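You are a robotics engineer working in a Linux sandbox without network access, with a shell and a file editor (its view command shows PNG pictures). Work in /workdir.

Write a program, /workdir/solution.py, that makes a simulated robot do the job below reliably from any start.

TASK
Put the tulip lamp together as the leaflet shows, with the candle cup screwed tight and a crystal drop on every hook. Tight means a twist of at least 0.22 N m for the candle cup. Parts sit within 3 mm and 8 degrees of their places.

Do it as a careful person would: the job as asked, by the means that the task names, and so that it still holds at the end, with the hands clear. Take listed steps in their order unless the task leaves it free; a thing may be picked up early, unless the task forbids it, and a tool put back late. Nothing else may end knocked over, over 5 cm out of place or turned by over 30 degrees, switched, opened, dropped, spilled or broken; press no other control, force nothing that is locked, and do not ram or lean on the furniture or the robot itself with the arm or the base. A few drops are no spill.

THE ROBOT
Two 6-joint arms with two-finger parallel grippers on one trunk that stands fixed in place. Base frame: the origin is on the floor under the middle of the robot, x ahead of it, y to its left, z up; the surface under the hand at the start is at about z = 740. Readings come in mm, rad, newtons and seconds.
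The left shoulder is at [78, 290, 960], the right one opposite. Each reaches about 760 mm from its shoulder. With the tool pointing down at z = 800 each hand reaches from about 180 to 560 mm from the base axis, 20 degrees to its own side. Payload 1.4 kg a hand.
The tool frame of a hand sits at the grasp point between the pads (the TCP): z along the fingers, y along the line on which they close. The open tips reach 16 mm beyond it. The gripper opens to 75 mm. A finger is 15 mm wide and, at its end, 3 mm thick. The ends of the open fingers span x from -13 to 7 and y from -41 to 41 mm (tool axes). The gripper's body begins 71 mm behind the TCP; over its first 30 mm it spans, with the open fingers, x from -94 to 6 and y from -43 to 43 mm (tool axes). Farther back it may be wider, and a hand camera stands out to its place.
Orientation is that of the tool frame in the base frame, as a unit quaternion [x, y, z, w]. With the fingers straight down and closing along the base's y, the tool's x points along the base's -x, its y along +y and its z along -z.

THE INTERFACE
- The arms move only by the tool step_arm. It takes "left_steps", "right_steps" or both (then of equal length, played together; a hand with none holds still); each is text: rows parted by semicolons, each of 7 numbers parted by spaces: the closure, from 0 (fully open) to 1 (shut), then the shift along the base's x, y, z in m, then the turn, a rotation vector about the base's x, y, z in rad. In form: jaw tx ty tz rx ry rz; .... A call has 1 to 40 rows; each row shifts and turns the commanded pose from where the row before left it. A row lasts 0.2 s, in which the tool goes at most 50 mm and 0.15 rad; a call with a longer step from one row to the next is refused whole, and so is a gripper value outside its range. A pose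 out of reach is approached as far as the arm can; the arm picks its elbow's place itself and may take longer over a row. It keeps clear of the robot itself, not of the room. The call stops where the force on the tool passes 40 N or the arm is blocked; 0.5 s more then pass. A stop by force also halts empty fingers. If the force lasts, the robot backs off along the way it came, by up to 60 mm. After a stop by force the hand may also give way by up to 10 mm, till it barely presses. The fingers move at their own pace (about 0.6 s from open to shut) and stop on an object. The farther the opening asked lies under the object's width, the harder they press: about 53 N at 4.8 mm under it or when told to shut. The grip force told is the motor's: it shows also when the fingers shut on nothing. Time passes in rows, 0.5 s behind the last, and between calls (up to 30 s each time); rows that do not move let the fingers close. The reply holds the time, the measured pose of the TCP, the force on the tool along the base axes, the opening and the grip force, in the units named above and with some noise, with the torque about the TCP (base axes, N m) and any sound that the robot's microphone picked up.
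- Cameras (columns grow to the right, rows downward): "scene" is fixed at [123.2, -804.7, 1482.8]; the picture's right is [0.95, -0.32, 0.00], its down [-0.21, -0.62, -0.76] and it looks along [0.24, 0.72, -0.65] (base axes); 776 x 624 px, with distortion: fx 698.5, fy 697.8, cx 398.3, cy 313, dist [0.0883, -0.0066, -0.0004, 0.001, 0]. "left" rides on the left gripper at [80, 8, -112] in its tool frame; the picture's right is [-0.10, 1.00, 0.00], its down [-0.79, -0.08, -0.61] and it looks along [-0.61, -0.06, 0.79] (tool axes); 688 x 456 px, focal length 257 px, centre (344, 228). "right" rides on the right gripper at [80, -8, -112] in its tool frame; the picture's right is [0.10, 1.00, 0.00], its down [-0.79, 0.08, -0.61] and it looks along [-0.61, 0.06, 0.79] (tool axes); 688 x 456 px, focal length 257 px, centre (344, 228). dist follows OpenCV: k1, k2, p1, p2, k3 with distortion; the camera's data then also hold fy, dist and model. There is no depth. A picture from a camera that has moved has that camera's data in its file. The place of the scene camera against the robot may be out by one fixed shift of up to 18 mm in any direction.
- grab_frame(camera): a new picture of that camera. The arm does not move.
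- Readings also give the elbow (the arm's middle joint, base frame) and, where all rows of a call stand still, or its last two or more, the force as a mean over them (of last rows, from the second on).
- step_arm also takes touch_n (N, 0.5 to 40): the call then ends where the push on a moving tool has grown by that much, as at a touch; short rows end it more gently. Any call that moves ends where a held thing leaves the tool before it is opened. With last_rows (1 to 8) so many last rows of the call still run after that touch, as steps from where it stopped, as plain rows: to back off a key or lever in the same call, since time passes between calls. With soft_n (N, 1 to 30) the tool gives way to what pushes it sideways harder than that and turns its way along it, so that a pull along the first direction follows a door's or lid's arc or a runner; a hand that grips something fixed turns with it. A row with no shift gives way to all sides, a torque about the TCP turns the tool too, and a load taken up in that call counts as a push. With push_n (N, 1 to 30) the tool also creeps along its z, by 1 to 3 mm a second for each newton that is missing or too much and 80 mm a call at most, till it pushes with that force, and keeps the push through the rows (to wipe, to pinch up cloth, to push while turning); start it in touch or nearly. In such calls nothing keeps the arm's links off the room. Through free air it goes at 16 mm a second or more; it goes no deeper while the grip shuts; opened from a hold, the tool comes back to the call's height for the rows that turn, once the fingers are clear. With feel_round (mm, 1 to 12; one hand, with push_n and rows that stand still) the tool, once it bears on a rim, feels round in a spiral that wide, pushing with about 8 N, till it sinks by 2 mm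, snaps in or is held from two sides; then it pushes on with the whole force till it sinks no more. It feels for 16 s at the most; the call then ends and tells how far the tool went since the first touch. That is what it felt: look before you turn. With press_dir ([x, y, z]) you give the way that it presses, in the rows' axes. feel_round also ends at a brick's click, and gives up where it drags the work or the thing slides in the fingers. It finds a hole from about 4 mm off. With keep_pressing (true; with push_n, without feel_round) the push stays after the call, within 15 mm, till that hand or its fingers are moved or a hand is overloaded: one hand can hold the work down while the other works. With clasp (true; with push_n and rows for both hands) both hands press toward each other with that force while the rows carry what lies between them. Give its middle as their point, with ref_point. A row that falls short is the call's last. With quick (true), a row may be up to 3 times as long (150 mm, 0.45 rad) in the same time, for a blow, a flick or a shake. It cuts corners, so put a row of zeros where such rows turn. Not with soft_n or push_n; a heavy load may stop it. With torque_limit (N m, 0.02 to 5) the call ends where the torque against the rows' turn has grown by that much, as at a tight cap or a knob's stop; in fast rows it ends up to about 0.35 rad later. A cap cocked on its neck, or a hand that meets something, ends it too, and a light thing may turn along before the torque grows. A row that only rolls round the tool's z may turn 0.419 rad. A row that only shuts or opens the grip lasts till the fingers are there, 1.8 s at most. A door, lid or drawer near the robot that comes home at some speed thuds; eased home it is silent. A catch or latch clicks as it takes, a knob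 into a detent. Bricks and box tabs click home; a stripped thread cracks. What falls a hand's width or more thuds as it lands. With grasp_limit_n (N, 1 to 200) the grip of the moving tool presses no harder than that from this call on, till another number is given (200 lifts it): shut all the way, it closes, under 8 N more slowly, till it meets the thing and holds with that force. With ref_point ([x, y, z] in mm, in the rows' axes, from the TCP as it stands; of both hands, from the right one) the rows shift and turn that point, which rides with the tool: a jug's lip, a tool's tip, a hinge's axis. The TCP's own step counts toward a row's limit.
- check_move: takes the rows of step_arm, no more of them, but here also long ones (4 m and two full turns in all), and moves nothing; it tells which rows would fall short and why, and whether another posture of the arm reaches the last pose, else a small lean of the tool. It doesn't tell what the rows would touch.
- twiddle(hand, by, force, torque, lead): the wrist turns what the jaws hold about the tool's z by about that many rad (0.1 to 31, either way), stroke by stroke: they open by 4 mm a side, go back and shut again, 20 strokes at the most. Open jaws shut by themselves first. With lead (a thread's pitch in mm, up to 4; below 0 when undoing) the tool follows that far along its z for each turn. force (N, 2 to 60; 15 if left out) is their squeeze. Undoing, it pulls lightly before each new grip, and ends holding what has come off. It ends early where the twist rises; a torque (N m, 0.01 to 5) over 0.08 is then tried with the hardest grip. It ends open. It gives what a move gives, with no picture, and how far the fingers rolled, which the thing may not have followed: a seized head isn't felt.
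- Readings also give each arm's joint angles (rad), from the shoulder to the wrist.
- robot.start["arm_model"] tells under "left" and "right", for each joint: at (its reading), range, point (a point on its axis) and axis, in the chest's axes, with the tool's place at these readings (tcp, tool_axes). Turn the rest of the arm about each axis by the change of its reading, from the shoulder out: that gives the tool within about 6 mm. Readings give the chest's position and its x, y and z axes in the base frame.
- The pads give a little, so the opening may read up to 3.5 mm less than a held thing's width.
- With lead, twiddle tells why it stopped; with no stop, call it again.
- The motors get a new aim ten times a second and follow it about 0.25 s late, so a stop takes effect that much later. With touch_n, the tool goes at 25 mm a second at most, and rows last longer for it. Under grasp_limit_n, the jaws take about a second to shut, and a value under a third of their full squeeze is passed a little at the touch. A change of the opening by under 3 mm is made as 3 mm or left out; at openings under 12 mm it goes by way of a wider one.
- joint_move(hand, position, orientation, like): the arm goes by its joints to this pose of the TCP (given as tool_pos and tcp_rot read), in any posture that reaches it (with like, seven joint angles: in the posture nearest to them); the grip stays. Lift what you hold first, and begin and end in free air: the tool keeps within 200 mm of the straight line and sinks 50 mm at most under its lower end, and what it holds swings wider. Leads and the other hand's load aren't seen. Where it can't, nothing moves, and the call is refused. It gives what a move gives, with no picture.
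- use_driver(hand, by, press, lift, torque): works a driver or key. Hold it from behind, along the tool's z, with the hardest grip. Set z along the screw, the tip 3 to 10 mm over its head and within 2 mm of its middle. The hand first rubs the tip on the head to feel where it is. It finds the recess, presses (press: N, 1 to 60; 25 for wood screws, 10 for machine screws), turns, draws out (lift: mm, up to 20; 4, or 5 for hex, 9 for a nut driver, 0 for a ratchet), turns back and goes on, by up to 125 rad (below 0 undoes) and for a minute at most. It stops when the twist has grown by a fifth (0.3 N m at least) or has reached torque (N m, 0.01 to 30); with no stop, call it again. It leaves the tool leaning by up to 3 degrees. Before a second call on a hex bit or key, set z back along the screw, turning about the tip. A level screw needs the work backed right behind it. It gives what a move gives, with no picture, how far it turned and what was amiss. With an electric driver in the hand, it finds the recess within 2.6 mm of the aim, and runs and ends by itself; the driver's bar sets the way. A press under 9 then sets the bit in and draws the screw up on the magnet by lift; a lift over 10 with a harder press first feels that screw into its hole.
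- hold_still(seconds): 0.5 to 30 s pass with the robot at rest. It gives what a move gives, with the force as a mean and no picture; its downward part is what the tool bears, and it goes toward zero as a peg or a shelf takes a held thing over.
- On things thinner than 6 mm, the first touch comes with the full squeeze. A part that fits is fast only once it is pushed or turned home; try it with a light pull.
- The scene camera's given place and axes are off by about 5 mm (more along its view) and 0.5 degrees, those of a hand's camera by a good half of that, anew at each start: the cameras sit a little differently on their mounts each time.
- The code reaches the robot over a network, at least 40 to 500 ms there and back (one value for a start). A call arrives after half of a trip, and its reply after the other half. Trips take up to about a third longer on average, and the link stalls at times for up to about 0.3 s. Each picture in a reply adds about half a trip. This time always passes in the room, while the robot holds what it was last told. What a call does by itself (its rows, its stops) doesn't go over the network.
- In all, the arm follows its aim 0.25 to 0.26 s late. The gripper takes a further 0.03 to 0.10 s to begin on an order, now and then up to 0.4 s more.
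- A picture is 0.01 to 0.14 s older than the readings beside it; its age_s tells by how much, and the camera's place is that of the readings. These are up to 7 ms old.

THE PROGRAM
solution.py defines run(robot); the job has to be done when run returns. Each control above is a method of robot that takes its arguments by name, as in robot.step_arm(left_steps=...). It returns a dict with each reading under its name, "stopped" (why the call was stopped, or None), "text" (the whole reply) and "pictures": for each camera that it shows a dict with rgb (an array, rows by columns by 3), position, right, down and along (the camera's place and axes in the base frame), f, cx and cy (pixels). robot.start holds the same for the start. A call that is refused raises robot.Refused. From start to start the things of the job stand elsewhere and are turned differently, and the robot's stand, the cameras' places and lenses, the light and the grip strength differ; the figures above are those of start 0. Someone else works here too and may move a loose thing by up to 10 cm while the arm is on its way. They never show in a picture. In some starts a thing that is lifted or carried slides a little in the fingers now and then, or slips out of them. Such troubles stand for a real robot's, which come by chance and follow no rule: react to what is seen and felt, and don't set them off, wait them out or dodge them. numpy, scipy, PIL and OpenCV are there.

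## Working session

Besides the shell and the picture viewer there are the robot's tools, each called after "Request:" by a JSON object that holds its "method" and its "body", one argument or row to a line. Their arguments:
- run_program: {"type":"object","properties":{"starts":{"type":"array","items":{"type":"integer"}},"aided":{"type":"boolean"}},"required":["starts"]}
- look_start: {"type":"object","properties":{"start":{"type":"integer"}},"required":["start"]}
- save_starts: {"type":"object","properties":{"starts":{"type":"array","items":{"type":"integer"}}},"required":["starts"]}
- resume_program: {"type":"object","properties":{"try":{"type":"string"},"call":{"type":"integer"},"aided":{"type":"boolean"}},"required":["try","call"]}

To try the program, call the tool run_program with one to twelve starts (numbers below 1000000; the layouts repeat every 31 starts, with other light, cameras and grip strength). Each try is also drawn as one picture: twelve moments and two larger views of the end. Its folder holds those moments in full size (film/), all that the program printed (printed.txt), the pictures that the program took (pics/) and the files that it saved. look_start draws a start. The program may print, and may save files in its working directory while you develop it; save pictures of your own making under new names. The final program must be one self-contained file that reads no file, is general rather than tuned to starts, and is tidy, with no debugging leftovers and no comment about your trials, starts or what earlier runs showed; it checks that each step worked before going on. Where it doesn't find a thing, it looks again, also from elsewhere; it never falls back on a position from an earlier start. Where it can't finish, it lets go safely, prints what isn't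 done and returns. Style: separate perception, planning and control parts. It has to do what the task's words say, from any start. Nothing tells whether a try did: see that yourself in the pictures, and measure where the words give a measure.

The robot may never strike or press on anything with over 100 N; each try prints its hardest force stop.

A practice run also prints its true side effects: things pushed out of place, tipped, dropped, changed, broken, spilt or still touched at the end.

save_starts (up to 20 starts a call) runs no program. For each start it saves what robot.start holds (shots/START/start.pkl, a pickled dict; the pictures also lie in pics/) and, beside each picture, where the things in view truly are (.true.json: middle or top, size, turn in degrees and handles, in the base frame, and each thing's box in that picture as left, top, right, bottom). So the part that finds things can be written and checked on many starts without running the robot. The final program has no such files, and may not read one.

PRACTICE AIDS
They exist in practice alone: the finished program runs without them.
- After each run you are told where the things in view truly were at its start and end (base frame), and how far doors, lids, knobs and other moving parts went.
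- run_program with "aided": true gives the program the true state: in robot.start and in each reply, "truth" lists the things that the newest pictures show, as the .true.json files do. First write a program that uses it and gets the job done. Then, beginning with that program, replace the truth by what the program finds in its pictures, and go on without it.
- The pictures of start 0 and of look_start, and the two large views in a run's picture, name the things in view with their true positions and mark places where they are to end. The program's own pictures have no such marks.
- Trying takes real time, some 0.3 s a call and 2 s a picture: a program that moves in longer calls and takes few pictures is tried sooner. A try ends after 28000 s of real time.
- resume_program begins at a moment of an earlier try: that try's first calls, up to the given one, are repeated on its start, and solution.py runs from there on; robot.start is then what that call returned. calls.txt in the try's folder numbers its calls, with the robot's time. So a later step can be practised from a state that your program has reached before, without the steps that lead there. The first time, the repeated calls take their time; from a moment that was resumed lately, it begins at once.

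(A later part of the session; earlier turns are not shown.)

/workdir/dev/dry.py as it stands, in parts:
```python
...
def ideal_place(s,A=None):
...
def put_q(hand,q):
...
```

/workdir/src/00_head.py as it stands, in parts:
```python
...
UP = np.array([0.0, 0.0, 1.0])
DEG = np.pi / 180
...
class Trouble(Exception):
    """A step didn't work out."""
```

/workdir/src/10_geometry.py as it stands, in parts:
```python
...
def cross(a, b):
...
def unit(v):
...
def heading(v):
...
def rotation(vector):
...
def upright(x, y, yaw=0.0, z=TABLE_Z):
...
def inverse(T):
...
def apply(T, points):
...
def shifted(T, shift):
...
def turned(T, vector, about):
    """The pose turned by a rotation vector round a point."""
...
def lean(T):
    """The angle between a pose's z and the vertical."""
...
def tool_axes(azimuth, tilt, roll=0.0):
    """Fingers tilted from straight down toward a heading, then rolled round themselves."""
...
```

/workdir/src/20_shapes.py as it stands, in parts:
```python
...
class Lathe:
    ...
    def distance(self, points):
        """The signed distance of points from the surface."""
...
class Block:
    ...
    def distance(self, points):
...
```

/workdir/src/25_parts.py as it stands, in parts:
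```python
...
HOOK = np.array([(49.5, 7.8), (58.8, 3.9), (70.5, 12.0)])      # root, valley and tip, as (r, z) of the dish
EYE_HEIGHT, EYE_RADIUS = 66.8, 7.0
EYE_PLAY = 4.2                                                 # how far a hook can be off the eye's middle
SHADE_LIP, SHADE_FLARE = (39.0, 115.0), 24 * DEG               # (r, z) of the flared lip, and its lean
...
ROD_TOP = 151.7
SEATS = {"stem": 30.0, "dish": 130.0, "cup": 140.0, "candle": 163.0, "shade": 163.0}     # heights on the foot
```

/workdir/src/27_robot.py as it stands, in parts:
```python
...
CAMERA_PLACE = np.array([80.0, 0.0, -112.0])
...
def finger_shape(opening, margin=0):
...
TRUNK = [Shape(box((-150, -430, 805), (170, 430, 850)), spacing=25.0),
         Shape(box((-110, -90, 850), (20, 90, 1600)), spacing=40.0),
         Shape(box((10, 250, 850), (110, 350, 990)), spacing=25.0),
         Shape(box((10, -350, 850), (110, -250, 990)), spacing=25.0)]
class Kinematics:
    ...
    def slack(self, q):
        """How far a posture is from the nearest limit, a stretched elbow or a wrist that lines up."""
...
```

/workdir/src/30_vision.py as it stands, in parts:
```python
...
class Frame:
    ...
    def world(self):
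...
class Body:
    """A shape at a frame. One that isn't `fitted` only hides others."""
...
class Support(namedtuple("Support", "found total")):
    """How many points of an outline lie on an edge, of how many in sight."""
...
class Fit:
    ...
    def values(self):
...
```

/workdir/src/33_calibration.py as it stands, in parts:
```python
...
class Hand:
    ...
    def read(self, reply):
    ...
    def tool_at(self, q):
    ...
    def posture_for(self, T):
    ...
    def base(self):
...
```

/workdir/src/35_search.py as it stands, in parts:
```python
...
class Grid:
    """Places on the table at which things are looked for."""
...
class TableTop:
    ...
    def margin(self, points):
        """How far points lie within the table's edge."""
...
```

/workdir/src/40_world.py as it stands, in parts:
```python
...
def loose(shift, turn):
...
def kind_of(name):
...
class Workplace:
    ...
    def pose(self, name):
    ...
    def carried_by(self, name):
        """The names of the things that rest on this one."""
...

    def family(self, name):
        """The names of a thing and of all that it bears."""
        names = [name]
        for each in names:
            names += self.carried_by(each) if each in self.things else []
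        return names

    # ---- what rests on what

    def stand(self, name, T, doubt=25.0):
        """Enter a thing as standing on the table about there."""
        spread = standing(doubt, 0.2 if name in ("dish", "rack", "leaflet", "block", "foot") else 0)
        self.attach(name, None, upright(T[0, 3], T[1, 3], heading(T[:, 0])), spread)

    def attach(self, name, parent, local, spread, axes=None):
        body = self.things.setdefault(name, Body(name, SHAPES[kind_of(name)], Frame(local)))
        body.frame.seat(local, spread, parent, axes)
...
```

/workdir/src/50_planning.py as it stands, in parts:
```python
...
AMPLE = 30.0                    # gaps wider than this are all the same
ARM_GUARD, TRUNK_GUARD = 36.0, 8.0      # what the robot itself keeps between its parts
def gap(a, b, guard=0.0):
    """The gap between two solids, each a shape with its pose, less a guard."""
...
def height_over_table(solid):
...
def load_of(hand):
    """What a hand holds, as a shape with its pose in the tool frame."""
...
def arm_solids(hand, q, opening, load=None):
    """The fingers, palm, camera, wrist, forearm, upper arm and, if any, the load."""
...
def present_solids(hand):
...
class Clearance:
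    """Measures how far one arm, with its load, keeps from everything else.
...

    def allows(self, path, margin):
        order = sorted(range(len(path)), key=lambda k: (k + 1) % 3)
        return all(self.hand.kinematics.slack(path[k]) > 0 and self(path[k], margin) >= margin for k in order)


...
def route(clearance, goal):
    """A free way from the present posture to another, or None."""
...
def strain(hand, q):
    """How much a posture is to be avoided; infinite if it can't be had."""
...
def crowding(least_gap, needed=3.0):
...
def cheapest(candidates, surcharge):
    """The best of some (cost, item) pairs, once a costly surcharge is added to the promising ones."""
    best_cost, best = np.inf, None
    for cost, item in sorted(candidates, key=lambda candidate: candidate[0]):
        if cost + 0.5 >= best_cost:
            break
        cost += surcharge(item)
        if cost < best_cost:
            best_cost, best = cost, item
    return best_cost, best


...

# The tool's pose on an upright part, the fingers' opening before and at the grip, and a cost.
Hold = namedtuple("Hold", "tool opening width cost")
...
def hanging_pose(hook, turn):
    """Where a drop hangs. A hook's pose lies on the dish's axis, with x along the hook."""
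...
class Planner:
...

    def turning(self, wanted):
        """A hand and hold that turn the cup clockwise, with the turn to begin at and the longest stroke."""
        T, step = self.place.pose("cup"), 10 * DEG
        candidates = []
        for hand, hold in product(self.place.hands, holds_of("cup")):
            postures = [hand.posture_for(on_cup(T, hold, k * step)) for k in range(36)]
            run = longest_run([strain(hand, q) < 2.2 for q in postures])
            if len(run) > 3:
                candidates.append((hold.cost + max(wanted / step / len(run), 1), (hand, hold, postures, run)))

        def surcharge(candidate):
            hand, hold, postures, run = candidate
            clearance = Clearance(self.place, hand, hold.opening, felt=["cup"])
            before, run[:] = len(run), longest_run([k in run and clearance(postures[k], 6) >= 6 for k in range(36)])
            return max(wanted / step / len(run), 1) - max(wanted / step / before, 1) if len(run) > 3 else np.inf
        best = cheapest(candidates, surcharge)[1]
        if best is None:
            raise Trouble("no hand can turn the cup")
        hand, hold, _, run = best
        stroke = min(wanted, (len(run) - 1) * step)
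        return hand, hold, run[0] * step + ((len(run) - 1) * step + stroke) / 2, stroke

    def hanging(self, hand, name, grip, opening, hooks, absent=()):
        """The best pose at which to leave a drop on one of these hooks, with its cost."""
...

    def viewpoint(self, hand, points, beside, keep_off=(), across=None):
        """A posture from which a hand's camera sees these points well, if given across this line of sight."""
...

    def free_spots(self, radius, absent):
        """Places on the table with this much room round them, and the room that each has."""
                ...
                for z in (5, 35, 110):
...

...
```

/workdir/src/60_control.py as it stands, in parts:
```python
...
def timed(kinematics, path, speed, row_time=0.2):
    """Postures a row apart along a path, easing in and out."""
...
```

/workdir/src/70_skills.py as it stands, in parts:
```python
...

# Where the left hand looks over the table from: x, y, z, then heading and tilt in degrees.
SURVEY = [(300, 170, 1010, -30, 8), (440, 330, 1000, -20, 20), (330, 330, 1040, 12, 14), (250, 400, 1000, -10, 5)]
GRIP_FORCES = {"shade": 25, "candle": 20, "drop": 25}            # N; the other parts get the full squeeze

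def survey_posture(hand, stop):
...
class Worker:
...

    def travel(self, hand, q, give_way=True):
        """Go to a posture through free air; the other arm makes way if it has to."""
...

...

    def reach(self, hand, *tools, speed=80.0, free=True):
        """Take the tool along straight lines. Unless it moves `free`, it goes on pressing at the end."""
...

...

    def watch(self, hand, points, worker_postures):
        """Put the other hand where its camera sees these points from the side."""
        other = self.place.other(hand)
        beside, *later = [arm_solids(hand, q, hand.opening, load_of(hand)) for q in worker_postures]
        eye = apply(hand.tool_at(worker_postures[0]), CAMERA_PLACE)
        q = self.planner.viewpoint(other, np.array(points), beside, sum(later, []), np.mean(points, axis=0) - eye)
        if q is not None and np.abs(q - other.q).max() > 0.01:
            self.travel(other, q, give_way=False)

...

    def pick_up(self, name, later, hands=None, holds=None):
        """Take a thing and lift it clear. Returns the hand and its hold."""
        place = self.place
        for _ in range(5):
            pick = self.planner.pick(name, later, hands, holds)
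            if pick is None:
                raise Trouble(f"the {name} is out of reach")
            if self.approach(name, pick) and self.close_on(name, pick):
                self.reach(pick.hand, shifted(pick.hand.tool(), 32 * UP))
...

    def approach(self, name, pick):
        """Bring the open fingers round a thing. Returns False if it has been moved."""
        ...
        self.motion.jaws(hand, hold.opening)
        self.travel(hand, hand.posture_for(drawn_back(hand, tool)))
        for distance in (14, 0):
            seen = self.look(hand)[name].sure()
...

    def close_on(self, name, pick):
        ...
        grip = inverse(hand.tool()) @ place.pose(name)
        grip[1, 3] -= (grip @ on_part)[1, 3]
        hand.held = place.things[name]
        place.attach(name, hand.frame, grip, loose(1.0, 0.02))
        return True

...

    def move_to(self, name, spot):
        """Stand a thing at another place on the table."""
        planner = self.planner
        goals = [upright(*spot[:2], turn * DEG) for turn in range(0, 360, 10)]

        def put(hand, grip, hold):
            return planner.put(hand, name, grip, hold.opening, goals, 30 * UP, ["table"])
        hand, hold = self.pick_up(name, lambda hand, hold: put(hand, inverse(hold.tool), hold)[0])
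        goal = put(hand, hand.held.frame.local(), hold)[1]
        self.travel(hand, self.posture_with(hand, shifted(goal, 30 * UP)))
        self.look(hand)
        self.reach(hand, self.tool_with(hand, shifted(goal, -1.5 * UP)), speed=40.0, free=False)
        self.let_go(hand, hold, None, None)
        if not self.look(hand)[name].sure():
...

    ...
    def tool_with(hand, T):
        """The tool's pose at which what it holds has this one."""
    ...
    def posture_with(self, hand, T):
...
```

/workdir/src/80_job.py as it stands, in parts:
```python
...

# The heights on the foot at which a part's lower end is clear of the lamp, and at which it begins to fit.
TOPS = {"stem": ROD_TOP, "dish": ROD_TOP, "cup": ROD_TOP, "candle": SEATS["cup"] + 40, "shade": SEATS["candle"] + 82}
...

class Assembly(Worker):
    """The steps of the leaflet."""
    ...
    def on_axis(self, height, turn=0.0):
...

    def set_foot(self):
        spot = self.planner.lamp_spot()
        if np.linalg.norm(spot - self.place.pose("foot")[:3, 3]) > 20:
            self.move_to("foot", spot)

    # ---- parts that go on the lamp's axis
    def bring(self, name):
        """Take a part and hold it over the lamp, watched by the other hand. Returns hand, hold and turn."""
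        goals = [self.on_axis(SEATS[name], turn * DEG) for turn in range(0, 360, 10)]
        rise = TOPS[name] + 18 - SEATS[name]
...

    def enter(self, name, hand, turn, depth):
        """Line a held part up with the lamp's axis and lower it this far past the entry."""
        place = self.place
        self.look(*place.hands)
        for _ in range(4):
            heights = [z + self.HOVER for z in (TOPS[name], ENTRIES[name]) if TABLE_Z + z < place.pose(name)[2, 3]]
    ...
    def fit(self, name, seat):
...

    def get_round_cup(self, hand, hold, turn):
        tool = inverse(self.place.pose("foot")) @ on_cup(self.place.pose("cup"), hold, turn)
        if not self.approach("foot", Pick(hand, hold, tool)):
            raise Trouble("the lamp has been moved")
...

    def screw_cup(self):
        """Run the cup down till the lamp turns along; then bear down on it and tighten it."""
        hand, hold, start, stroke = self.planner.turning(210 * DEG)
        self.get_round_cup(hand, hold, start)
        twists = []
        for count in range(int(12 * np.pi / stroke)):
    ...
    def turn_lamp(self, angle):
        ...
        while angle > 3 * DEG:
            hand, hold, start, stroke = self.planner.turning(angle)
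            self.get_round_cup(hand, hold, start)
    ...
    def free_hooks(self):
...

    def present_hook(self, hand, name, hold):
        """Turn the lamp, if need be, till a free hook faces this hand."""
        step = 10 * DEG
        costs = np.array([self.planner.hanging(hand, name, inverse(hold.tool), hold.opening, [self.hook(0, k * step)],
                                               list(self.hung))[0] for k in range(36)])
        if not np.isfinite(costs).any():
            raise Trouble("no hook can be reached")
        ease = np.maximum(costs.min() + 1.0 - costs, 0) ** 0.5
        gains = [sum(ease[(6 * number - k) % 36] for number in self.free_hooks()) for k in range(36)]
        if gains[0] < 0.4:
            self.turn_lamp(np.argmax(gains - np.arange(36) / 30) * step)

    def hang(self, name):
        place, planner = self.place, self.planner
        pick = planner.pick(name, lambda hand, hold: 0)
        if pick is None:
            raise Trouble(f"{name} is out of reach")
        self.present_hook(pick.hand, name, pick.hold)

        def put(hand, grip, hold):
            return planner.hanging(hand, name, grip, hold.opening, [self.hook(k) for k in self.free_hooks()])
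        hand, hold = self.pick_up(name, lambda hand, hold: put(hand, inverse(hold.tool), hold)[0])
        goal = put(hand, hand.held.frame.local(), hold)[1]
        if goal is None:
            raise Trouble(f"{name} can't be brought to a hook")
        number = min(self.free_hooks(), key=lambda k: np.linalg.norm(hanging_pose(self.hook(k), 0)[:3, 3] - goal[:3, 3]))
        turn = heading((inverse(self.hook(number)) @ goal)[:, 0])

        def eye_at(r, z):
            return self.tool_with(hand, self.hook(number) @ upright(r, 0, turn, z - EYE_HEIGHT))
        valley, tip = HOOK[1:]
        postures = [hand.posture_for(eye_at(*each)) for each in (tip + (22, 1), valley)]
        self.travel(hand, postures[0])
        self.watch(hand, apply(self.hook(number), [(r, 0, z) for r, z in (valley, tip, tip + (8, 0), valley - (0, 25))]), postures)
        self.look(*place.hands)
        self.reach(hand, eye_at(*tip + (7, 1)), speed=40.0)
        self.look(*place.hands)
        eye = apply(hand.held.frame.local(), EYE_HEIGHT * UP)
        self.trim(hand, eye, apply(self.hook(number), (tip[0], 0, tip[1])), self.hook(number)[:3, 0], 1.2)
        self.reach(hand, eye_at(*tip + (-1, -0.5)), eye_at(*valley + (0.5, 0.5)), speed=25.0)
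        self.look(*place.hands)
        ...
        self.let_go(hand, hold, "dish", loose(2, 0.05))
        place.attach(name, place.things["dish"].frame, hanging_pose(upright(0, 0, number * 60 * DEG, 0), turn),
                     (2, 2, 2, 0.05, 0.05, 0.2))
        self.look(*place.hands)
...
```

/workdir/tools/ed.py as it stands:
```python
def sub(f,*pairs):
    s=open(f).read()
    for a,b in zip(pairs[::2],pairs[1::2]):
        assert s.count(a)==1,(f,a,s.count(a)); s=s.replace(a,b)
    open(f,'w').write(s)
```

```bash
cd /workdir; cp -r src /tmp/src_030; python3 - <<'E'
import re
s=open('src/50_planning.py').read()
head=s[:s.index('# The tool\'s pose on an upright part')]
view=s[s.index('    def viewpoint('):s.index('    def free_spots(')]
turning=s[s.index('    def turning('):s.index('    def hanging(')]
new='''# The tool's pose on an upright part, the fingers' opening before and at the grip, a cost,
# and by how much the closing fingers tip the part over toward the hand.
Hold = namedtuple("Hold", "tool opening width cost scoop", defaults=[np.eye(4)])
Pick = namedtuple("Pick", "hand hold tool")         # the tool's pose is in the part's frame
Way = namedtuple("Way", "cost start goal")          # two poses between which a part goes straight to its place
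Errand = namedtuple("Errand", "name ways met")      # a part, the ways to its place, and what it may touch there
STANDOFF = 50.0


def hold_on_axis(height, tilt, pad=(0, 0, 0), aside=0):
    """The tool pose that has this point between the pads on the part's axis."""
    return pose(UP * height, tool_axes(aside * DEG, tilt * DEG)) @ pose(-np.array(pad, float))


def pinch_on_rim(swing, side):
    """The tool pose that has the shade's flared lip between the pads, swung in the plane of that lip."""
    flare = rotation([0, -SHADE_FLARE, 0]) @ np.diag([-1.0, 1, -1]) @ rotation(UP * side * 90 * DEG)
    return pose((-SHADE_LIP[0], 0, SHADE_LIP[1]), flare @ rotation([0, swing * DEG, 0])) @ pose((-swing / 20, 0, -9.5))


def holds_of(kind):
    if kind == "foot":
        return [Hold(hold_on_axis(122, tilt), 45, 7.8, abs(tilt - 25) / 60) for tilt in (0, 15, 30, 45, 60, 70)]
    if kind == "stem":
        return [Hold(hold_on_axis(56, tilt, (0, 0, 4)), 68, 37.5, abs(tilt - 40) / 50) for tilt in (15, 30, 40, 50, 60, 68)]
    if kind == "dish":
        return [Hold(hold_on_axis(6.5, tilt, (tilt / 14, 0, 12.5)), 48, 32, tilt / 60) for tilt in (0, 10, 20, 30, 40, 50)]
    if kind == "cup":
        return [Hold(hold_on_axis(28, tilt, (0, 0, 7)), 75, 55, tilt / 30) for tilt in (0, 15, 30, 45, 55)]
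    if kind == "candle":
        return [Hold(hold_on_axis(52, tilt, (0, 0, 4)), 48, 20, abs(tilt - 35) / 50) for tilt in (15, 25, 35, 45, 55, 65)]
    if kind == "drop":
        return [Hold(hold_on_axis(38, tilt, (0, 0, 7), aside), 30, 14.5, abs(tilt - 55) / 20 + abs(aside) / 25)
                for tilt in (34, 41, 48, 55) for aside in (0, 15, -15, 30, -30, 45, -45)]
    return [Hold(pinch_on_rim(swing, side), 26, 5, 0.5 * (swing / 30) ** 2) for swing in (0, 15, 30, 45, 58) for side in (1, -1)]


def far_holds_of(kind):
    """Awkward holds that reach farther, good for fetching a part nearer."""
    if kind == "dish":
        return [Hold(shifted(hold_on_axis(6.5, tilt, (2, 0, 11.5)), (-HOOK[1, 0] - 1, 0, 0)), 24, 2.4, 2 + tilt / 60)
                for tilt in (40, 48)]
    if kind == "shade":
        pinches = [(pinch_on_rim(0, side), side * scoop * DEG) for side in (1, -1) for scoop in (14, 26, 38)]
        return [Hold(tool @ scoop, 30, 5, 2 + 3 * abs(angle), scoop) for tool, angle in pinches
                for scoop in [turned(np.eye(4), (angle, 0, 0), np.array([0, 0, 9.5]))]]
    return []


def backed_off(tool, distance=STANDOFF):
    return shifted(tool, -distance * tool[:3, 2])


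def drawn_back(hand, tool, distance=STANDOFF):
    """The tool backed off, and tilted outward if the arm is too short for that."""
    tool = backed_off(tool, distance)
    axis = unit(np.cross(tool[:3, 3] - hand.base(), UP))
    for tilt in np.linspace(0, distance / 150, 6):
        tilted = turned(tool, tilt * axis, tool[:3, 3])
        if hand.kinematics.slack(hand.posture_for(tilted)) > 0.05:
            return tilted
    return tool


def on_cup(T, hold, turn):
    return upright(T[0, 3], T[1, 3], turn, T[2, 3]) @ hold.tool


def at_hook(hook, attitude, eye=HOOK[1] - (0, EYE_PLAY)):
    """The pose of a drop whose eye is at this (r, z). A hook's pose lies on the dish's axis, with x along the hook."""
    return hook @ pose((eye[0], 0, eye[1]), attitude) @ pose(-EYE_HEIGHT * UP)


def longest_run(flags):
    """The indices of the longest unbroken stretch of true flags that lie on a circle."""
    best, run = [], []
    for k in list(range(len(flags))) * 2:
        run = (run + [k])[-len(flags):] if flags[k] else []
        best = max(best, run, key=len)
    return best


def spaced(spots, costs, count, spacing=40.0):
    """The cheapest places that keep a distance from each other, as (cost, place) pairs."""
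    kept = []
    for k in np.argsort(costs):
        if len(kept) < count and all(np.linalg.norm(spots[k] - other) > spacing for _, other in kept):
            kept.append((costs[k], spots[k]))
    return kept


class Planner:
    """Chooses holds, places and viewpoints."""

    def __init__(self, place):
        self.place = place

    # ---- errands

    @staticmethod
    def lowered(name, goal, rise, met):
        goals = [goal @ upright(0, 0, turn * DEG, 0) for turn in range(0, 360, 10)]
        return Errand(name, [Way(0, shifted(each, rise * UP), each) for each in goals], met)

    def onto_table(self, name, spot):
        return self.lowered(name, upright(*spot[:2]), 30, ["table"])

    def onto_lamp(self, name):
        goal = self.place.pose("foot") @ pose(SEATS[name] * UP)
        return self.lowered(name, goal, TOPS[name] + 18 - SEATS[name], self.place.family("foot"))

    @staticmethod
    def onto_hook(name, hooks):
        attitudes = [(abs(twist) / 30 + tip / 8, rotation([0, tip * DEG, 0]) @ rotation(UP * (turn + twist) * DEG))
                     for turn in (0, 180) for twist in (0, -14, 14) for tip in (0, 7, 14)]
        return Errand(name, [Way(cost, at_hook(hook, attitude, HOOK[2] + (22, 1)), at_hook(hook, attitude))
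                             for hook in hooks for cost, attitude in attitudes], ["dish"])

    # ---- taking and putting

    def pick(self, errand, holds=None, hands=None):
        """The best way to take a part for an errand, with its cost."""
        place, name, T = self.place, errand.name, self.place.pose(errand.name)
        candidates, later = [], {}
        for hand, hold in product(hands or place.hands, holds or holds_of(kind_of(name))):
            step = 180 if kind_of(name) == "drop" else 60 if hold.width < 3 else 10
            for turn in range(0, 360, step):
                tool = upright(0, 0, turn * DEG, 0) @ hold.tool
                candidates.append((strain(hand, hand.posture_for(T @ tool)) + hold.cost, Pick(hand, hold, tool)))

        def surcharge(pick):
            hand, hold, tool = pick.hand, pick.hold, T @ pick.tool
            if later.get((hand, id(hold))) == np.inf:
                return np.inf
            clearance = Clearance(place, hand, hold.opening, felt=[name, "table"])
            postures = [hand.posture_for(each) for each in (tool, drawn_back(hand, tool, 25), drawn_back(hand, tool))]
            if min(hand.kinematics.slack(q) for q in postures + [hand.posture_for(shifted(tool, 30 * UP))]) < 0.03:
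                return np.inf
            cost = crowding(clearance.least(postures, 3))
            if cost < np.inf and (hand, id(hold)) not in later:
                later[hand, id(hold)] = self.put(errand, hand, hold.scoop @ inverse(hold.tool), hold.opening)[0] - 0.3
            return cost + later.get((hand, id(hold)), 0)
        return cheapest(candidates, surcharge)

    def put(self, errand, hand, grip, opening):
        """The best way for a part that has the pose `grip` in the hand, with its cost."""
        load, back = (self.place.things[errand.name].shape, grip), inverse(grip)
        clearance = Clearance(self.place, hand, opening, load, met=errand.met, absent=[errand.name])

        def postures(way):
            return [hand.posture_for(T @ back) for T in (way.goal, way.start)]
        ahead = [way for way in errand.ways if (way.goal - way.start)[:3, 3] @ (way.goal @ back)[:3, 2] > 0
                 and strain(hand, hand.posture_for(way.goal @ back)) < np.inf]
        return cheapest([(way.cost + max(strain(hand, q) for q in postures(way)), way) for way in ahead],
                        lambda way: crowding(clearance.least(postures(way), 2), 2))

'''+turning.replace('''        best = cheapest(candidates, surcharge)[1]
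        if best is None:
            raise Trouble("no hand can turn the cup")
''','''        best = cheapest(candidates, surcharge)[1]
        if best is None:
            return None
''')+view+'''    # ---- places on the table

    def free_spots(self, name):
        """Places on the table with room for a thing, the room that each has, and how far it is from each arm."""
        place, grid = self.place, Grid((260, -420), (620, 421), 15.0)
        cloud = place.things[name].shape.cloud
        radius, room = np.hypot(*cloud[:, :2].T).max(), np.full(len(grid.points), 150.0)
        for other, body in place.things.items():
            if other not in place.family(name) and all(body is not hand.held for hand in place.hands):
                local = inverse(body.frame.world())
                for z in (5, 35, 110):
                    room = np.minimum(room, body.shape.distance(apply(local, grid.points + z * UP), 150))
        good = (room > radius + 8) & (place.table.margin(grid.points) > min(radius, 60) + 12)
        spots = grid.points[good]
        return spots, room[good], np.array([np.hypot(*(spots - hand.base())[:, :2].T) for hand in place.hands])

    def supposing(self, name, T):
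        """A planner for the workplace as it would be with a thing standing there."""
        place = self.place.imagined()
        place.stand(name, T)
        return Planner(place)

    def handy_spot(self, name, holds):
        """Where to fetch a part to, so that it can be taken anew for the lamp."""
        spots, room, reaches = self.free_spots(name)
        costs = np.abs(reaches.min(0) - 400) / 60 + (np.maximum(130 - room, 0) / 45) ** 2

        def surcharge(spot):
            then = self.supposing(name, upright(*spot[:2]))
            return self.pick(self.onto_table(name, spot), holds)[0] + then.pick(then.onto_lamp(name))[0]
        return cheapest(spaced(spots, costs, 8), surcharge)[1]

    def lamp_spot(self):
        """Where to build: within one hand's reach from above and the other's from the side, with room."""
        spots, room, reaches = self.free_spots("foot")
        near, far = np.sort(reaches, axis=0)
        to_rack = reaches[np.argmin([np.linalg.norm(hand.base() - self.place.pose("rack")[:3, 3]) for hand in self.place.hands])]
        costs = (np.maximum(near - 385, 0) / 50 + np.maximum(near - 480, 0) / 10 + np.maximum(300 - near, 0) / 40
                 + np.maximum(far - 540, 0) / 50 + np.maximum(450 - to_rack, 0) / 15 + (np.maximum(130 - room, 0) / 45) ** 2)

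        def surcharge(spot):
            moving = self.pick(self.onto_table("foot", spot))[0]
            return np.inf if moving == np.inf else self.supposing("foot", upright(*spot[:2])).hindrance()
        return cheapest(spaced(spots, costs, 10), surcharge)[1]

    def hindrance(self):
        """Build the lamp in thought, and add up the costs of the steps that aren't easy."""
        place, total = self.place, 0.0
        for name in ("stem", "dish", "cup", "candle", "shade"):
            total += np.clip(self.pick(self.onto_lamp(name))[0] - 4, 0, 6)
            place.attach(name, place.things["foot"].frame, pose(SEATS[name] * UP), loose(0, 0))
            if name == "cup":
                total += 20 * (self.turning(210 * DEG) is None)
                hooks = [place.pose("dish") @ upright(0, 0, turn * DEG, 0) for turn in range(0, 360, 20)]
                nearest = sorted(place.carried_by("rack"), key=lambda drop: place.pose(drop)[0, 3])[:2]
                total += min([np.clip(self.pick(self.onto_hook(drop, hooks))[0] - 6, 0, 12) for drop in nearest], default=0)
        return total
'''
open('src/50_planning.py','w').write(head+new)
import sys; sys.path.insert(0,'tools')
from ed import sub
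sub('src/50_planning.py','''    def allows(self, path, margin):''','''    def least(self, postures, needed):
        least = AMPLE
        for q in postures:
            least = least if least < needed else min(least, self(q, needed))
        return least

    def allows(self, path, margin):''',
'''    """The best of some (cost, item) pairs, once a costly surcharge is added to the promising ones."""''',
'''    """The best of some (cost, item) pairs, once a surcharge is added, which is worked out for promising ones only."""''')
sub('src/25_parts.py','''"shade": 163.0}     # heights on the foot''','''"shade": 163.0}     # heights on the foot
# The heights on the foot at which a part's lower end is clear of the lamp, and at which it begins to fit.
TOPS = {"stem": ROD_TOP, "dish": ROD_TOP, "cup": ROD_TOP, "candle": SEATS["cup"] + 40, "shade": SEATS["candle"] + 82}
ENTRIES = dict(TOPS, shade=SEATS["cup"] + 36)
THREAD_START = 143.5''')
sub('src/40_world.py','''    # ---- what rests on what
''','''    def imagined(self):
        """A copy in which things can be moved about at will."""
        place, frames = copy(self), {body.frame: copy(body.frame) for body in self.things.values()}
        for frame in frames.values():
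            frame.parent = frames.get(frame.parent, frame.parent)
        place.things = {name: Body(name, body.shape, frames[body.frame]) for name, body in self.things.items()}
        return place

    # ---- what rests on what
''')
sub('src/70_skills.py','''    def pick_up(self, name, later, hands=None, holds=None):
        """Take a thing and lift it clear. Returns the hand and its hold."""
        place = self.place
        for _ in range(5):
            pick = self.planner.pick(name, later, hands, holds)
''','''    def pick_up(self, errand, holds=None, hands=None):
        """Take a part and lift it clear. Returns the hand and its hold."""
        name = errand.name
        for _ in range(5):
            pick = self.planner.pick(errand, holds, hands)[1]
''','''        grip[1, 3] -= (grip @ on_part)[1, 3]
''','''        grip[1, 3] -= (grip @ on_part)[1, 3]
        grip = hold.scoop @ grip
''','''    def move_to(self, name, spot):
        """Stand a thing at another place on the table."""
        planner = self.planner
        goals = [upright(*spot[:2], turn * DEG) for turn in range(0, 360, 10)]

        def put(hand, grip, hold):
            return planner.put(hand, name, grip, hold.opening, goals, 30 * UP, ["table"])
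        hand, hold = self.pick_up(name, lambda hand, hold: put(hand, inverse(hold.tool), hold)[0])
        goal = put(hand, hand.held.frame.local(), hold)[1]
        self.travel(hand, self.posture_with(hand, shifted(goal, 30 * UP)))
        self.look(hand)
        self.reach(hand, self.tool_with(hand, shifted(goal, -1.5 * UP)), speed=40.0, free=False)
''','''    def carry(self, errand, hand, hold):
        """Bring what a hand holds to the start of the best way to its place. Returns that way."""
        way = self.planner.put(errand, hand, hand.held.frame.local(), hold.opening)[1]
        if way is None:
            raise Trouble(f"the {errand.name} can't be brought to its place")
        self.travel(hand, self.posture_with(hand, way.start))
        return way

    def move_to(self, name, spot, holds=None):
        """Stand a part at another place on the table."""
        errand = self.planner.onto_table(name, spot)
        hand, hold = self.pick_up(errand, holds)
        way = self.carry(errand, hand, hold)
        self.look(hand)
        self.reach(hand, self.tool_with(hand, shifted(way.goal, -1.5 * UP)), speed=40.0, free=False)
''')
s=open('src/80_job.py').read()
a=s.index('# The heights on the foot'); b=s.index('class Assembly')
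s=s[:a].rstrip()+'\n\n'+s[b:]
a=s.index('        goals = [self.on_axis(SEATS[name], turn * DEG)'); b=s.index('    def enter(')
s=s[:a]+'''        errand = self.planner.onto_lamp(name)
        if self.planner.pick(errand)[1] is None:
            self.fetch(name)
        hand, hold = self.pick_up(errand)
        way = self.carry(errand, hand, hold)
        self.watch(hand, [self.on_axis(ENTRIES[name] + z)[:3, 3] for z in (-25, -5, 10, 30)], way)
        return hand, hold, heading((inverse(self.place.pose("foot")) @ way.goal)[:, 0])

    def fetch(self, name):
        """Move a part to where it is easier to take."""
        holds = holds_of(name) + far_holds_of(name)
        spot = self.planner.handy_spot(name, holds)
        if spot is None:
            raise Trouble(f"the {name} is out of reach")
        self.move_to(name, spot, holds)

'''+s[b:]
a=s.index('    def present_hook('); b=s.index('        self.look(*place.hands)\n        self.reach(hand, eye_at(*tip + (7, 1))')
s=s[:a]+'''    def present_hook(self, hand, name, hold):
        """Turn the lamp, if need be, till a free hook suits this hold."""
        bare = self.place.imagined()
        for drop in self.hung:
            del bare.things[drop]
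        step = 10 * DEG
        costs = np.array([Planner(bare).put(self.planner.onto_hook(name, [self.hook(0, k * step)]),
                                            hand, inverse(hold.tool), hold.opening)[0] for k in range(36)])
        ease = np.maximum(costs.min() + 1.0 - costs, 0) ** 0.5
        gains = [sum(ease[(6 * number - k) % 36] for number in self.free_hooks()) for k in range(36)]
        if gains[0] < 0.4:
            self.turn_lamp(np.argmax(gains - np.arange(36) / 30) * step)

    def next_drop(self):
        """The drop that is the easiest to hang, were the lamp turned to suit, and how to take it."""
        bare = self.place.imagined()
        for drop in self.hung:
            del bare.things[drop]
        hooks = [self.hook(0, turn * DEG) for turn in range(0, 360, 20)]
        names = sorted(self.place.carried_by("rack"), key=lambda name: self.place.pose(name)[0, 3])
        for name in names:
            pick = Planner(bare).pick(self.planner.onto_hook(name, hooks))[1]
            if pick:
                return name, pick
        raise Trouble("no drop can be reached")

    def hang(self):
        place = self.place
        name, pick = self.next_drop()
        self.present_hook(pick.hand, name, pick.hold)
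        errand = self.planner.onto_hook(name, [self.hook(k) for k in self.free_hooks()])
        hand, hold = self.pick_up(errand)
        way = self.carry(errand, hand, hold)
        number = min(self.free_hooks(), key=lambda k: np.linalg.norm((at_hook(self.hook(k), None) - way.goal)[:3, 3]))
        attitude = (inverse(self.hook(number)) @ way.goal)[:3, :3]

        def eye_at(r, z):
            return self.tool_with(hand, at_hook(self.hook(number), attitude, (r, z)))
        valley, tip = HOOK[1:]
        self.watch(hand, apply(self.hook(number), [(r, 0, z) for r, z in (valley, tip, tip + (8, 0), valley - (0, 25))]), way)
'''+s[b:]
s=s.replace('''hanging_pose(upright(0, 0, number * 60 * DEG, 0), turn),
                     (2, 2, 2, 0.05, 0.05, 0.2))''','''at_hook(upright(0, 0, number * 60 * DEG, 0), rotation(UP * heading(attitude[:, 0]))),
                     (2, 2, 2, 0.05, 0.05, 0.2))''')
s=s.replace('''        hand, hold, start, stroke = self.planner.turning(210 * DEG)
''','''        hand, hold, start, stroke = self.plan_turning(210 * DEG)
''').replace('''self.planner.turning(angle)''','''self.plan_turning(angle)''').replace('''    def get_round_cup(''','''    def plan_turning(self, angle):
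        plan = self.planner.turning(angle)
        if plan is None:
            raise Trouble("no hand can turn the cup")
        return plan

    def get_round_cup(''').replace('''        spot = self.planner.lamp_spot()
''','''        spot = self.planner.lamp_spot()
        if spot is None:
            raise Trouble("there is no place to build the lamp")
''')
open('src/80_job.py','w').write(s)
sub('src/70_skills.py','''    def watch(self, hand, points, worker_postures):
        """Put the other hand where its camera sees these points from the side."""
        other = self.place.other(hand)
        beside, *later = [arm_solids(hand, q, hand.opening, load_of(hand)) for q in worker_postures]
        eye = apply(hand.tool_at(worker_postures[0]), CAMERA_PLACE)
        q = self.planner.viewpoint(other, np.array(points), beside, sum(later, []), np.mean(points, axis=0) - eye)
''','''    def watch(self, hand, points, way):
        """Put the other hand where its camera sees these points from the side, while this one goes its way."""
        other = self.place.other(hand)
        later = arm_solids(hand, self.posture_with(hand, way.goal), hand.opening, load_of(hand))
        sight = np.mean(points, axis=0) - apply(hand.tool(), CAMERA_PLACE)
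        q = self.planner.viewpoint(other, np.array(points), present_solids(hand), later, sight)
''')
E
cat >> dev/dry.py <<'E'
LOG=[]
class FakeMotion:
    def __init__(s,A): s.A=A; s.robot=A.place.robot; s.t=0; s.n=0; s.k=0
    def follow(s,hand,path,speed=200.,free=True,**k):
        W=s.A.place; s.n+=1; s.t+=len(timed(hand.kinematics,[hand.q]+list(path),speed))*.2+1.2
        if speed<140:
            near=[n for n,b in W.things.items() if b is not hand.held and gap((finger_shape(round(hand.opening)),hand.tool_at(path[-1])),(b.shape,b.frame.world()))<12 or gap((finger_shape(round(hand.opening)),hand.tool()),(b.shape,b.frame.world()))<12]
            C=Clearance(W,hand,hand.opening,None,felt=near+['table'],other_arm=present_solids(W.other(hand))); g=min(C(q) for q in path[::2]+path[-1:])
            if g<1.5: LOG.append('!gap%.0f'%g)
        put_q(hand,path[-1])
    def jaws(s,hand,opening,force=200): hand.opening=opening; s.t+=1.5
    def twist(s,hand): s.k+=1; return 0.05 if s.k<4 else 1.0
    def __getattr__(s,n): return lambda *a,**k:None
class Sure(dict):
    def __missing__(s,k): return Support(100,100)
class Dry(Assembly):
    def look(s,*h,**k): return Sure()
    def trim(s,*a): return True
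    def holds(s,hand,hold): hand.opening=hold.width; return True
    def release_cup(s,hand,hold,by):
        s.motion.jaws(hand,hold.opening); s.place.stand('foot',s.place.pose('foot')@upright(0,0,by,0)); return 0
    def close_on(s,name,pick):
        z=inverse(np.eye(4))@pick.hold.tool
        LOG.append('%s:%s%.0f%s'%(name[:2],pick.hand.name[0].upper(),180-lean(z)/DEG,('/%.0f'%(heading(z[:,2])/DEG) if 'drop' in name else '')+('*' if pick.hold.cost>=2 and 'drop' not in name else '')))
        return super().close_on(name,pick)
    def carry(s,errand,hand,hold):
        w=super().carry(errand,hand,hold)
        if w.cost: LOG[-1]+='+%.1f'%w.cost
        return w
    def turn_lamp(s,a): LOG.append('T%.0f'%(a/DEG)); super().turn_lamp(a)
    def plan_turning(s,a):
        r=super().plan_turning(a)
        if r[3]<a-.01 or a>3: LOG.append('(%s%.0f %.0f)'%(r[0].name[0].upper(),180-lean(r[1].tool)/DEG,r[3]/DEG))
        return r
STEPS=[('set_foot',),('fit','stem',30.),('fit','dish',130.),('fit','cup',143.5),('screw_cup',)]+[('hang',)]*6+[('fit','candle',163.),('fit','shade',163.)]
def dry(s,shake=0):
    A=ideal_place(s,Dry); A.motion=FakeMotion(A); LOG.clear(); t=time.process_time(); W=A.place
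    for h in W.hands: h.opening=0; put_q(h,survey_posture(h,SURVEY[-1]))
    try:
        for f,*a in STEPS:
            getattr(A,f)(*a)
            if f=='set_foot': LOG.append('@%d,%d %.0fc'%(*W.pose('foot')[:2,3],time.process_time()-t))
    except Trouble as e: LOG.append('FAIL '+str(e))
    except Exception: LOG.append(traceback.format_exc()[-400:])
    print(s,' '.join(LOG),'%.0fs %.0fc'%(A.motion.t,time.process_time()-t),flush=True); return A
E
cat > dev/t_dry.py <<'E'
exec(open('/workdir/dev/dry.py').read())
for s in map(int,sys.argv[1:]): dry(s)
E
cat > tools/dry <<'E'
#!/bin/bash
# dry layouts...: two processes
cd /workdir; a=(); b=(); k=0; for s in "$@"; do if ((k++%2)); then b+=($s); else a+=($s); fi; done
OMP_NUM_THREADS=1 python3 dev/${T:-t_dry}.py ${a[@]} > /tmp/a.txt 2>&1 & OMP_NUM_THREADS=1 python3 dev/${T:-t_dry}.py ${b[@]} > /tmp/b.txt 2>&1; wait; sort -n -s -k1,1 /tmp/a.txt /tmp/b.txt
E
chmod +x tools/dry; tools/dry 0 7
```

```text
0 fo:L30 @439,45 15c st:R40 !gap1 di:L10 cu:L45 (L15 190) dr:R55/-30+0.5 dr:L48/-15+0.5 dr:L48/0 T60 (L0 50) dr:R55/0 T60 (L0 50) dr:R55/0 T60 (L0 50) dr:R55/0 !gap-16 !gap-16 ca:R55 !gap-24 sh:L28 599s 93c
7 fo:R60 @365,119 12c st:L40 !gap0 di:L10 cu:L0 (L0 210) dr:R55/0 T60 dr:R55/0 T60 dr:R55/0 T60 dr:R55/0 T60 dr:R55/0 T60 dr:R55/0 ca:L35 sh:L28 609s 80c
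```

```bash
cd /workdir; python3 - <<'E'
import sys; sys.path.insert(0,'tools')
from ed import sub
s=open('src/70_skills.py').read()
a=s.index('    def travel('); b=s.index('    def reach(')
s=s[:a]+'''    def travel(self, hand, q, *onward):
        """Go to a posture through free air. The other arm makes way for it, and for the postures that follow."""
        other = self.place.other(hand)
        needed = [solid for each in (q,) + onward for solid in arm_solids(hand, each, hand.opening, load_of(hand))]
        if min(gap(a, b, ARM_GUARD) for a in needed for b in present_solids(other)) < 12 or not self.go(hand, q):
            self.park(other, needed)
            if not self.go(hand, q):
                raise Trouble(f"the {hand.name} arm has no free way")

    def go(self, hand, q):
        """Go to a posture round everything as it stands. Returns False if there is no way."""
        beside = present_solids(self.place.other(hand))
        path = route(Clearance(self.place, hand, hand.opening, load_of(hand), other_arm=beside), q)
        if path is not None and self.motion.follow(hand, path, 150.0 if hand.held else 220.0):
            raise Trouble(f"the {hand.name} arm was stopped on its way")
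        return path is not None

    def park(self, hand, keep_off=()):
        """Put a hand out of the way."""
        beside = present_solids(self.place.other(hand)) + list(keep_off)
        clearance = Clearance(self.place, hand, hand.opening, load_of(hand), other_arm=beside)
        for stop in RESTS:
            q = posture_at(hand, stop)
            if clearance(q, 12) >= 12 and (np.abs(q - hand.q).max() < 0.05 or self.go(hand, q)):
                return
        raise Trouble(f"the {hand.name} arm can't get out of the way")

'''+s[b:]
s=s.replace('survey_posture','posture_at')
open('src/70_skills.py','w').write(s)
sub('src/70_skills.py','''# Where the left hand looks over the table from: x, y, z, then heading and tilt in degrees.
''','''# Where the left hand looks over the table from, and where it rests: x, y, z, then heading and tilt in degrees.
''','''GRIP_FORCES =''','''RESTS = [SURVEY[-1], (215, 460, 1040, 35, 10), (420, 440, 1100, 15, 40), (130, 490, 1060, 70, 10), (480, 300, 1130, 0, 55)]
GRIP_FORCES =''','''            self.travel(other, q, give_way=False)''','''            self.go(other, q)''',
'''        self.travel(hand, hand.posture_for(drawn_back(hand, tool)))
''','''        self.travel(hand, *(hand.posture_for(T) for T in (drawn_back(hand, tool), tool, shifted(tool, 30 * UP))))
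''','''        self.travel(hand, self.posture_with(hand, way.start))''','''        self.travel(hand, self.posture_with(hand, way.start), self.posture_with(hand, way.goal))''')
sub('src/80_job.py','''    def get_round_cup(self, hand, hold, turn):
        tool = inverse(self.place.pose("foot")) @ on_cup(self.place.pose("cup"), hold, turn)
        if not self.approach("foot", Pick(hand, hold, tool)):''','''    def get_round_cup(self, hand, hold, start, stroke):
        tools = [on_cup(self.place.pose("cup"), hold, turn) for turn in np.linspace(start, start - stroke, 5)]
        if not self.approach("foot", Pick(hand, hold, inverse(self.place.pose("foot")) @ tools[0]), tools[1:]):''',
'''        self.get_round_cup(hand, hold, start)
        twists''','''        self.get_round_cup(hand, hold, start, stroke)
        twists''','''            self.get_round_cup(hand, hold, start)
''','''            self.get_round_cup(hand, hold, start, stroke)
''')
sub('src/70_skills.py','''    def approach(self, name, pick):''','''    def approach(self, name, pick, onward=()):''','''(drawn_back(hand, tool), tool, shifted(tool, 30 * UP))))''','''(drawn_back(hand, tool), tool, *onward)))''',
'''self.approach(name, pick) and''','''self.approach(name, pick, [shifted(self.place.pose(name) @ pick.tool, 30 * UP)]) and''')
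sub('dev/dry.py','survey_posture','posture_at')
E
tools/dry $(seq 0 30) > /tmp/dry.txt 2>&1; cat /tmp/dry.txt
```

```text
Still running in the background as job /tmp/bash_jobs.1000/e6b8328d78a1 (pid 6151).
```

```bash
cat /tmp/dry.txt | sed 's/dr:R55\/0/D/g' | cut -c1-260
```

```text
0 fo:L30 @439,45 16c st:R40 !gap1 di:L10 cu:L45 (L15 190) dr:R55/-30+0.5 dr:L48/-15+0.5 dr:L48/0 T60 (L0 50) D T60 (L0 50) D T60 (L0 50) D ca:R55 sh:L28 601s 95c
1 fo:R45 @334,195 38c st:R50 di:L0 cu:L15 (L0 210) dr:R55/-45+1.3 !gap-5 T90 dr:R48/30+0.5 !gap-7 T60 dr:R48/30+1.3 D T60 D T60 D ca:L35 sh:L28 574s 112c
2 fo:R30 @334,164 13c st:R50 di:L10 cu:L45 (L0 210) D T60 D T60 D T60 D T60 D T60 D ca:L35 sh:L28 604s 76c
3 fo:R30 @440,-60 13c st:R50 !gap-4 di:L30 cu:L30 (R15 210) D D D !gap-2 T180 (R15 180) D D D !gap-2 ca:L55 sh:L28 498s 72c
4 fo:R30 @455,-75 19c st:L40 di:R20 cu:L30 (R15 200) dr:R55/30+0.5 dr:R48/15+0.5 T120 dr:R48/0 D T120 D D ca:L45 sh:R28 522s 100c
5 fo:L60 @484,-120 22c st:L50 !gap-5 di:R40 cu:L45 (R15 190) D D !gap0 D T180 (R15 180) D D !gap0 T60 (R0 40) dr:R55/15 ca:L55 FAIL the shade is out of reach 511s 80c
6 fo:R30 @454,-89 11c st:L40 di:R20 cu:L30 (R15 210) dr:R55/15 D D !gap-2 T180 (R15 180) D D !gap-2 D ca:R45 sh:L38 524s 75c
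7 fo:R60 @365,119 12c st:L40 !gap0 di:L10 cu:L0 (L0 210) D T60 D T60 D T60 D T60 D T60 D ca:L35 sh:L28 612s 85c
8 fo:R30 @470,-105 10c st:R40 di:R20 cu:L45 (R15 210) dr:R55/15 dr:R55/45+2.2 dr:R48/-30+0.5 T180 (R15 180) D D D ca:R45 !gap1 sh:L50 516s 74c
9 fo:L45 @484,180 17c st:R60 di:L10 cu:L0 (L15 210) dr:R48/15+0.5 dr:R55/15 T120 (L0 80) D D+0.5 T120 (L0 80) D D+0.5 ca:L45 sh:L28 571s 87c
10 fo:R30 @319,105 17c st:L60 di:L10 cu:L0 (L0 210) D !gap1 T60 D !gap1 T60 D !gap1 T60 D !gap1 T60 D !gap1 T60 D !gap1 ca:L35 sh:L28 625s 105c
11 fo:R30 @379,15 15c st:R40 !gap-5 !gap-12 di:L10 cu:L15 (L0 210) D T60 D T60 D T60 D T60 D D ca:L65 sh:L28 569s 93c
12 fo:R30 @425,104 11c st:L40 di:L10 cu:L0 (L0 210) dr:R48/-30+1.3 dr:L55/-30+0.5 dr:R55/-15 T120 D D T120 D ca:R55 sh:L28 542s 84c
13 fo:R60 @484,210 24c st:R60 FAIL the dish is out of reach 63s 32c
14 fo:L30 @379,14 15c st:L40 di:L10 cu:L0 (L0 210) FAIL the right arm can't get out of the way 123s 29c
15 fo:L60 @500,194 23c st:L40 !gap0 di:L20 cu:L0 (L15 210) dr:R55/15 T60 D T60 D T60 D T60 D T60 D ca:L35 sh:L28 619s 71c
16 fo:R30 @469,-119 15c st:L50 di:R20 cu:R30 (R15 210) dr:R55/30+0.5 dr:R55/30+0.5 D T180 (R15 180) D D D ca:R45 sh:R28 504s 81c
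17 fo:L30 @409,119 13c st:R40 di:L0 cu:L0 (L0 210) dr:R55/15 D T120 D D+0.5 T120 D D+0.5 ca:L35 sh:L28 532s 86c
18 fo:R45 @439,150 10c st:L50 di:L30 cu:L15 (L0 210) D T60 D T60 D T60 D T60 D T60 D ca:L55 sh:L28 611s 69c
19 fo:R30 @395,119 117c st:R60 di:L30 cu:L0 (L0 210) dr:R48/0 T90 D D T120 D D T120 D ca:L35 FAIL the shade is out of reach 515s 188c
20 fo:R45 @409,119 11c st:L50 !gap-1 di:L20 cu:L45 (L0 210) D D+0.5 T120 D D+0.5 T120 D D+0.5 ca:L35 sh:L28 550s 81c
21 fo:R30 @470,-90 14c st:R40 di:R20 cu:L30 (R15 190) D D T120 D D T120 D D ca:R55 sh:L38 533s 81c
22 fo:R30 @440,-60 13c st:L40 !gap1 di:L30 cu:L30 (R15 210) D T60 D T60 D T60 D T60 D T60 D ca:R35 !gap1 sh:R28 580s 80c
23 fo:R30 @455,-75 39c st:L40 di:R20 cu:R55 (R15 200) dr:R48/15+0.5 dr:R48/0 T120 D D T120 D D ca:L45 sh:R28 526s 122c
24 fo:L30 @440,15 62c st:L40 !gap-4 !gap-11 di:L20 cu:L15 (L15 170) dr:L48/30+0.5 T30 dr:R55/30+0.5 dr:R55/45+2.2 dr:R55/30+0.5 T120 dr:R55/15 D ca:L25 sh:L28 538s 129c
25 fo:R30 @349,45 14c st:L40 !gap1 di:L10 cu:L0 (L0 210) D T60 D T60 D T60 D T60 D T60 D ca:L35 sh:L28 612s 90c
26 fo:L45 @379,14 16c st:L40 !gap-6 !gap-12 di:L10 cu:L0 (L0 210) FAIL the right arm can't get out of the way 123s 30c
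27 fo:L30 @424,89 17c st:L40 di:L10 cu:L0 (L0 210) D dr:L55/0 D dr:L55/0 T120 D dr:R55/15 ca:L35 sh:L28 517s 109c
28 fo:R30 @440,-60 14c st:L40 di:R20 cu:L30 (R15 210) D T90 (R0 60) D D T120 D D T120 D ca:L35 sh:L28 556s 78c
29 fo:R30 @454,-89 15c st:L40 di:R20 cu:L30 (R15 210) D D T120 (R0 70) D D T120 (R0 70) D D ca:R55 sh:L38 563s 83c
30 fo:R30 @394,150 88c st:R50 !gap-3 di:L20 cu:L0 (L0 210) D T90 D D T120 D D T120 D ca:L35 FAIL the shade is out of reach 515s 154c
```

```bash
cd /workdir; python3 - <<'E'
import sys; sys.path.insert(0,'tools')
from ed import sub
sub('dev/dry.py',"""            if g<1.5: LOG.append('!gap%.0f'%g)""","""            if g<1.5: LOG.append('!%s:%s'%(traceback.extract_stack()[-3].name[:5],why(C,min(path[::2]+path[-1:],key=C))))""",
"LOG=[]\n","""LOG=[]
def why(C,q):
    out=[]
    for k,sol in enumerate(arm_solids(C.hand,q,C.opening,C.load)):
        sp=C.felt if k==0 else C.met if k==6 else (); p='finger palm stalk wrist fore upper load'.split()[k]
        if 'table' not in sp: out.append((height_over_table(sol),p,'table'))
        out+=[(gap(sol,o,ARM_GUARD),p,'arm%d'%(j%6)) for j,o in enumerate(C.other_arm)]+[(gap(sol,o),p,n) for n,o in C.things.items() if n not in sp]+[(gap(sol,(t,np.eye(4)),TRUNK_GUARD),p,'trunk%d'%j) for j,t in enumerate(TRUNK) if k not in(4,5)]
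    return '%.0f,%s,%s'%min(out)
""")
sub('src/70_skills.py','''        later = arm_solids(hand, self.posture_with(hand, way.goal), hand.opening, load_of(hand))
''','''        tool = self.tool_with(hand, way.goal)
        later = (arm_solids(hand, hand.posture_for(tool), hand.opening, load_of(hand))
                 + arm_solids(hand, hand.posture_for(drawn_back(hand, tool, 35)), hand.opening + 25))
''')
E
cat > /tmp/t.py <<'E'
exec(open('/workdir/dev/dry.py').read())
for s,n in ((5,'shade'),(19,'shade'),(30,'shade'),(13,'dish')):
    A=ideal_place(s); W=A.place; T=W.pose(n)
    for h in far_holds_of(n):
        out=[]
        for hand in W.hands:
            best=(-1,None)
            for turn in range(0,360,10 if n=='shade' else 60):
                tool=T@upright(0,0,turn*DEG,0)@h.tool; sl=hand.kinematics.slack(hand.posture_for(tool))
                if sl>best[0]: best=(sl,tool)
            if best[1] is not None:
                tool=best[1]; C=Clearance(W,hand,h.opening,felt=[n,'table']); qs=[hand.posture_for(x) for x in (tool,drawn_back(hand,tool,25),drawn_back(hand,tool),shifted(tool,30*UP))]
                out.append((hand.name,np.round([hand.kinematics.slack(q) for q in qs],2),why(C,qs[0])))
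        print(s,'tilt %.0f'%(180-lean(h.tool)/DEG),out)
A=dry(14); W=A.place; L,R=W.hands
hand,hold,start,stroke=A.plan_turning(210*DEG); need=[x for t in np.linspace(start,start-stroke,5) for x in arm_solids(hand,hand.posture_for(on_cup(W.pose('cup'),hold,t)),75)]
C=Clearance(W,R,R.opening,other_arm=need+present_solids(L))
for st in RESTS: q=posture_at(R,st); print(R.kinematics.slack(q), why(C,q))
print(why(C,R.q),why(Clearance(W,R,R.opening,other_arm=present_solids(L)),R.q))
E
python3 /tmp/t.py
```

```text
5 tilt 10 []
5 tilt 2 []
5 tilt 14 []
5 tilt 10 []
5 tilt 2 []
5 tilt 14 []
19 tilt 10 []
19 tilt 2 []
19 tilt 14 []
19 tilt 10 []
19 tilt 2 []
19 tilt 14 []
30 tilt 10 []
30 tilt 2 []
30 tilt 14 []
30 tilt 10 []
30 tilt 2 []
30 tilt 14 []
13 tilt 40 [('left', array([0.09, 0.22, 0.3 , 0.07]), '-15,stalk,shade'), ('right', array([0.19, 0.28, 0.35, 0.18]), '29,stalk,table')]
13 tilt 48 [('left', array([0.3 , 0.39, 0.46, 0.3 ]), '-11,stalk,shade'), ('right', array([0.35, 0.43, 0.49, 0.35]), '8,stalk,table')]
14 fo:L30 @379,14 15c st:L40 di:L10 cu:L0 (L0 210) dr:R48/-30+0.5 dr:L55/-30+0.5 T30 dr:L55/-15 T60 dr:R55/0 T60 dr:R55/0 T0 dr:L55/15+0.5 ca:L45 sh:L28 552s 101cTraceback (most recent call last):
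  File "/tmp/t.py", line 16, in <module>
    hand,hold,start,stroke=A.plan_turning(210*DEG); need=[x for t in np.linspace(start,start-stroke,5) for x in arm_solids(hand,hand.posture_for(on_cup(W.pose('cup'),hold,t)),75)]
                           ~~~~~~~~~~~~~~^^^^^^^^^
  File "<string>", line 63, in plan_turning
  File "/workdir/src/80_job.py", line 85, in plan_turning
    raise Trouble("no hand can turn the cup")
Trouble: no hand can turn the cup
```

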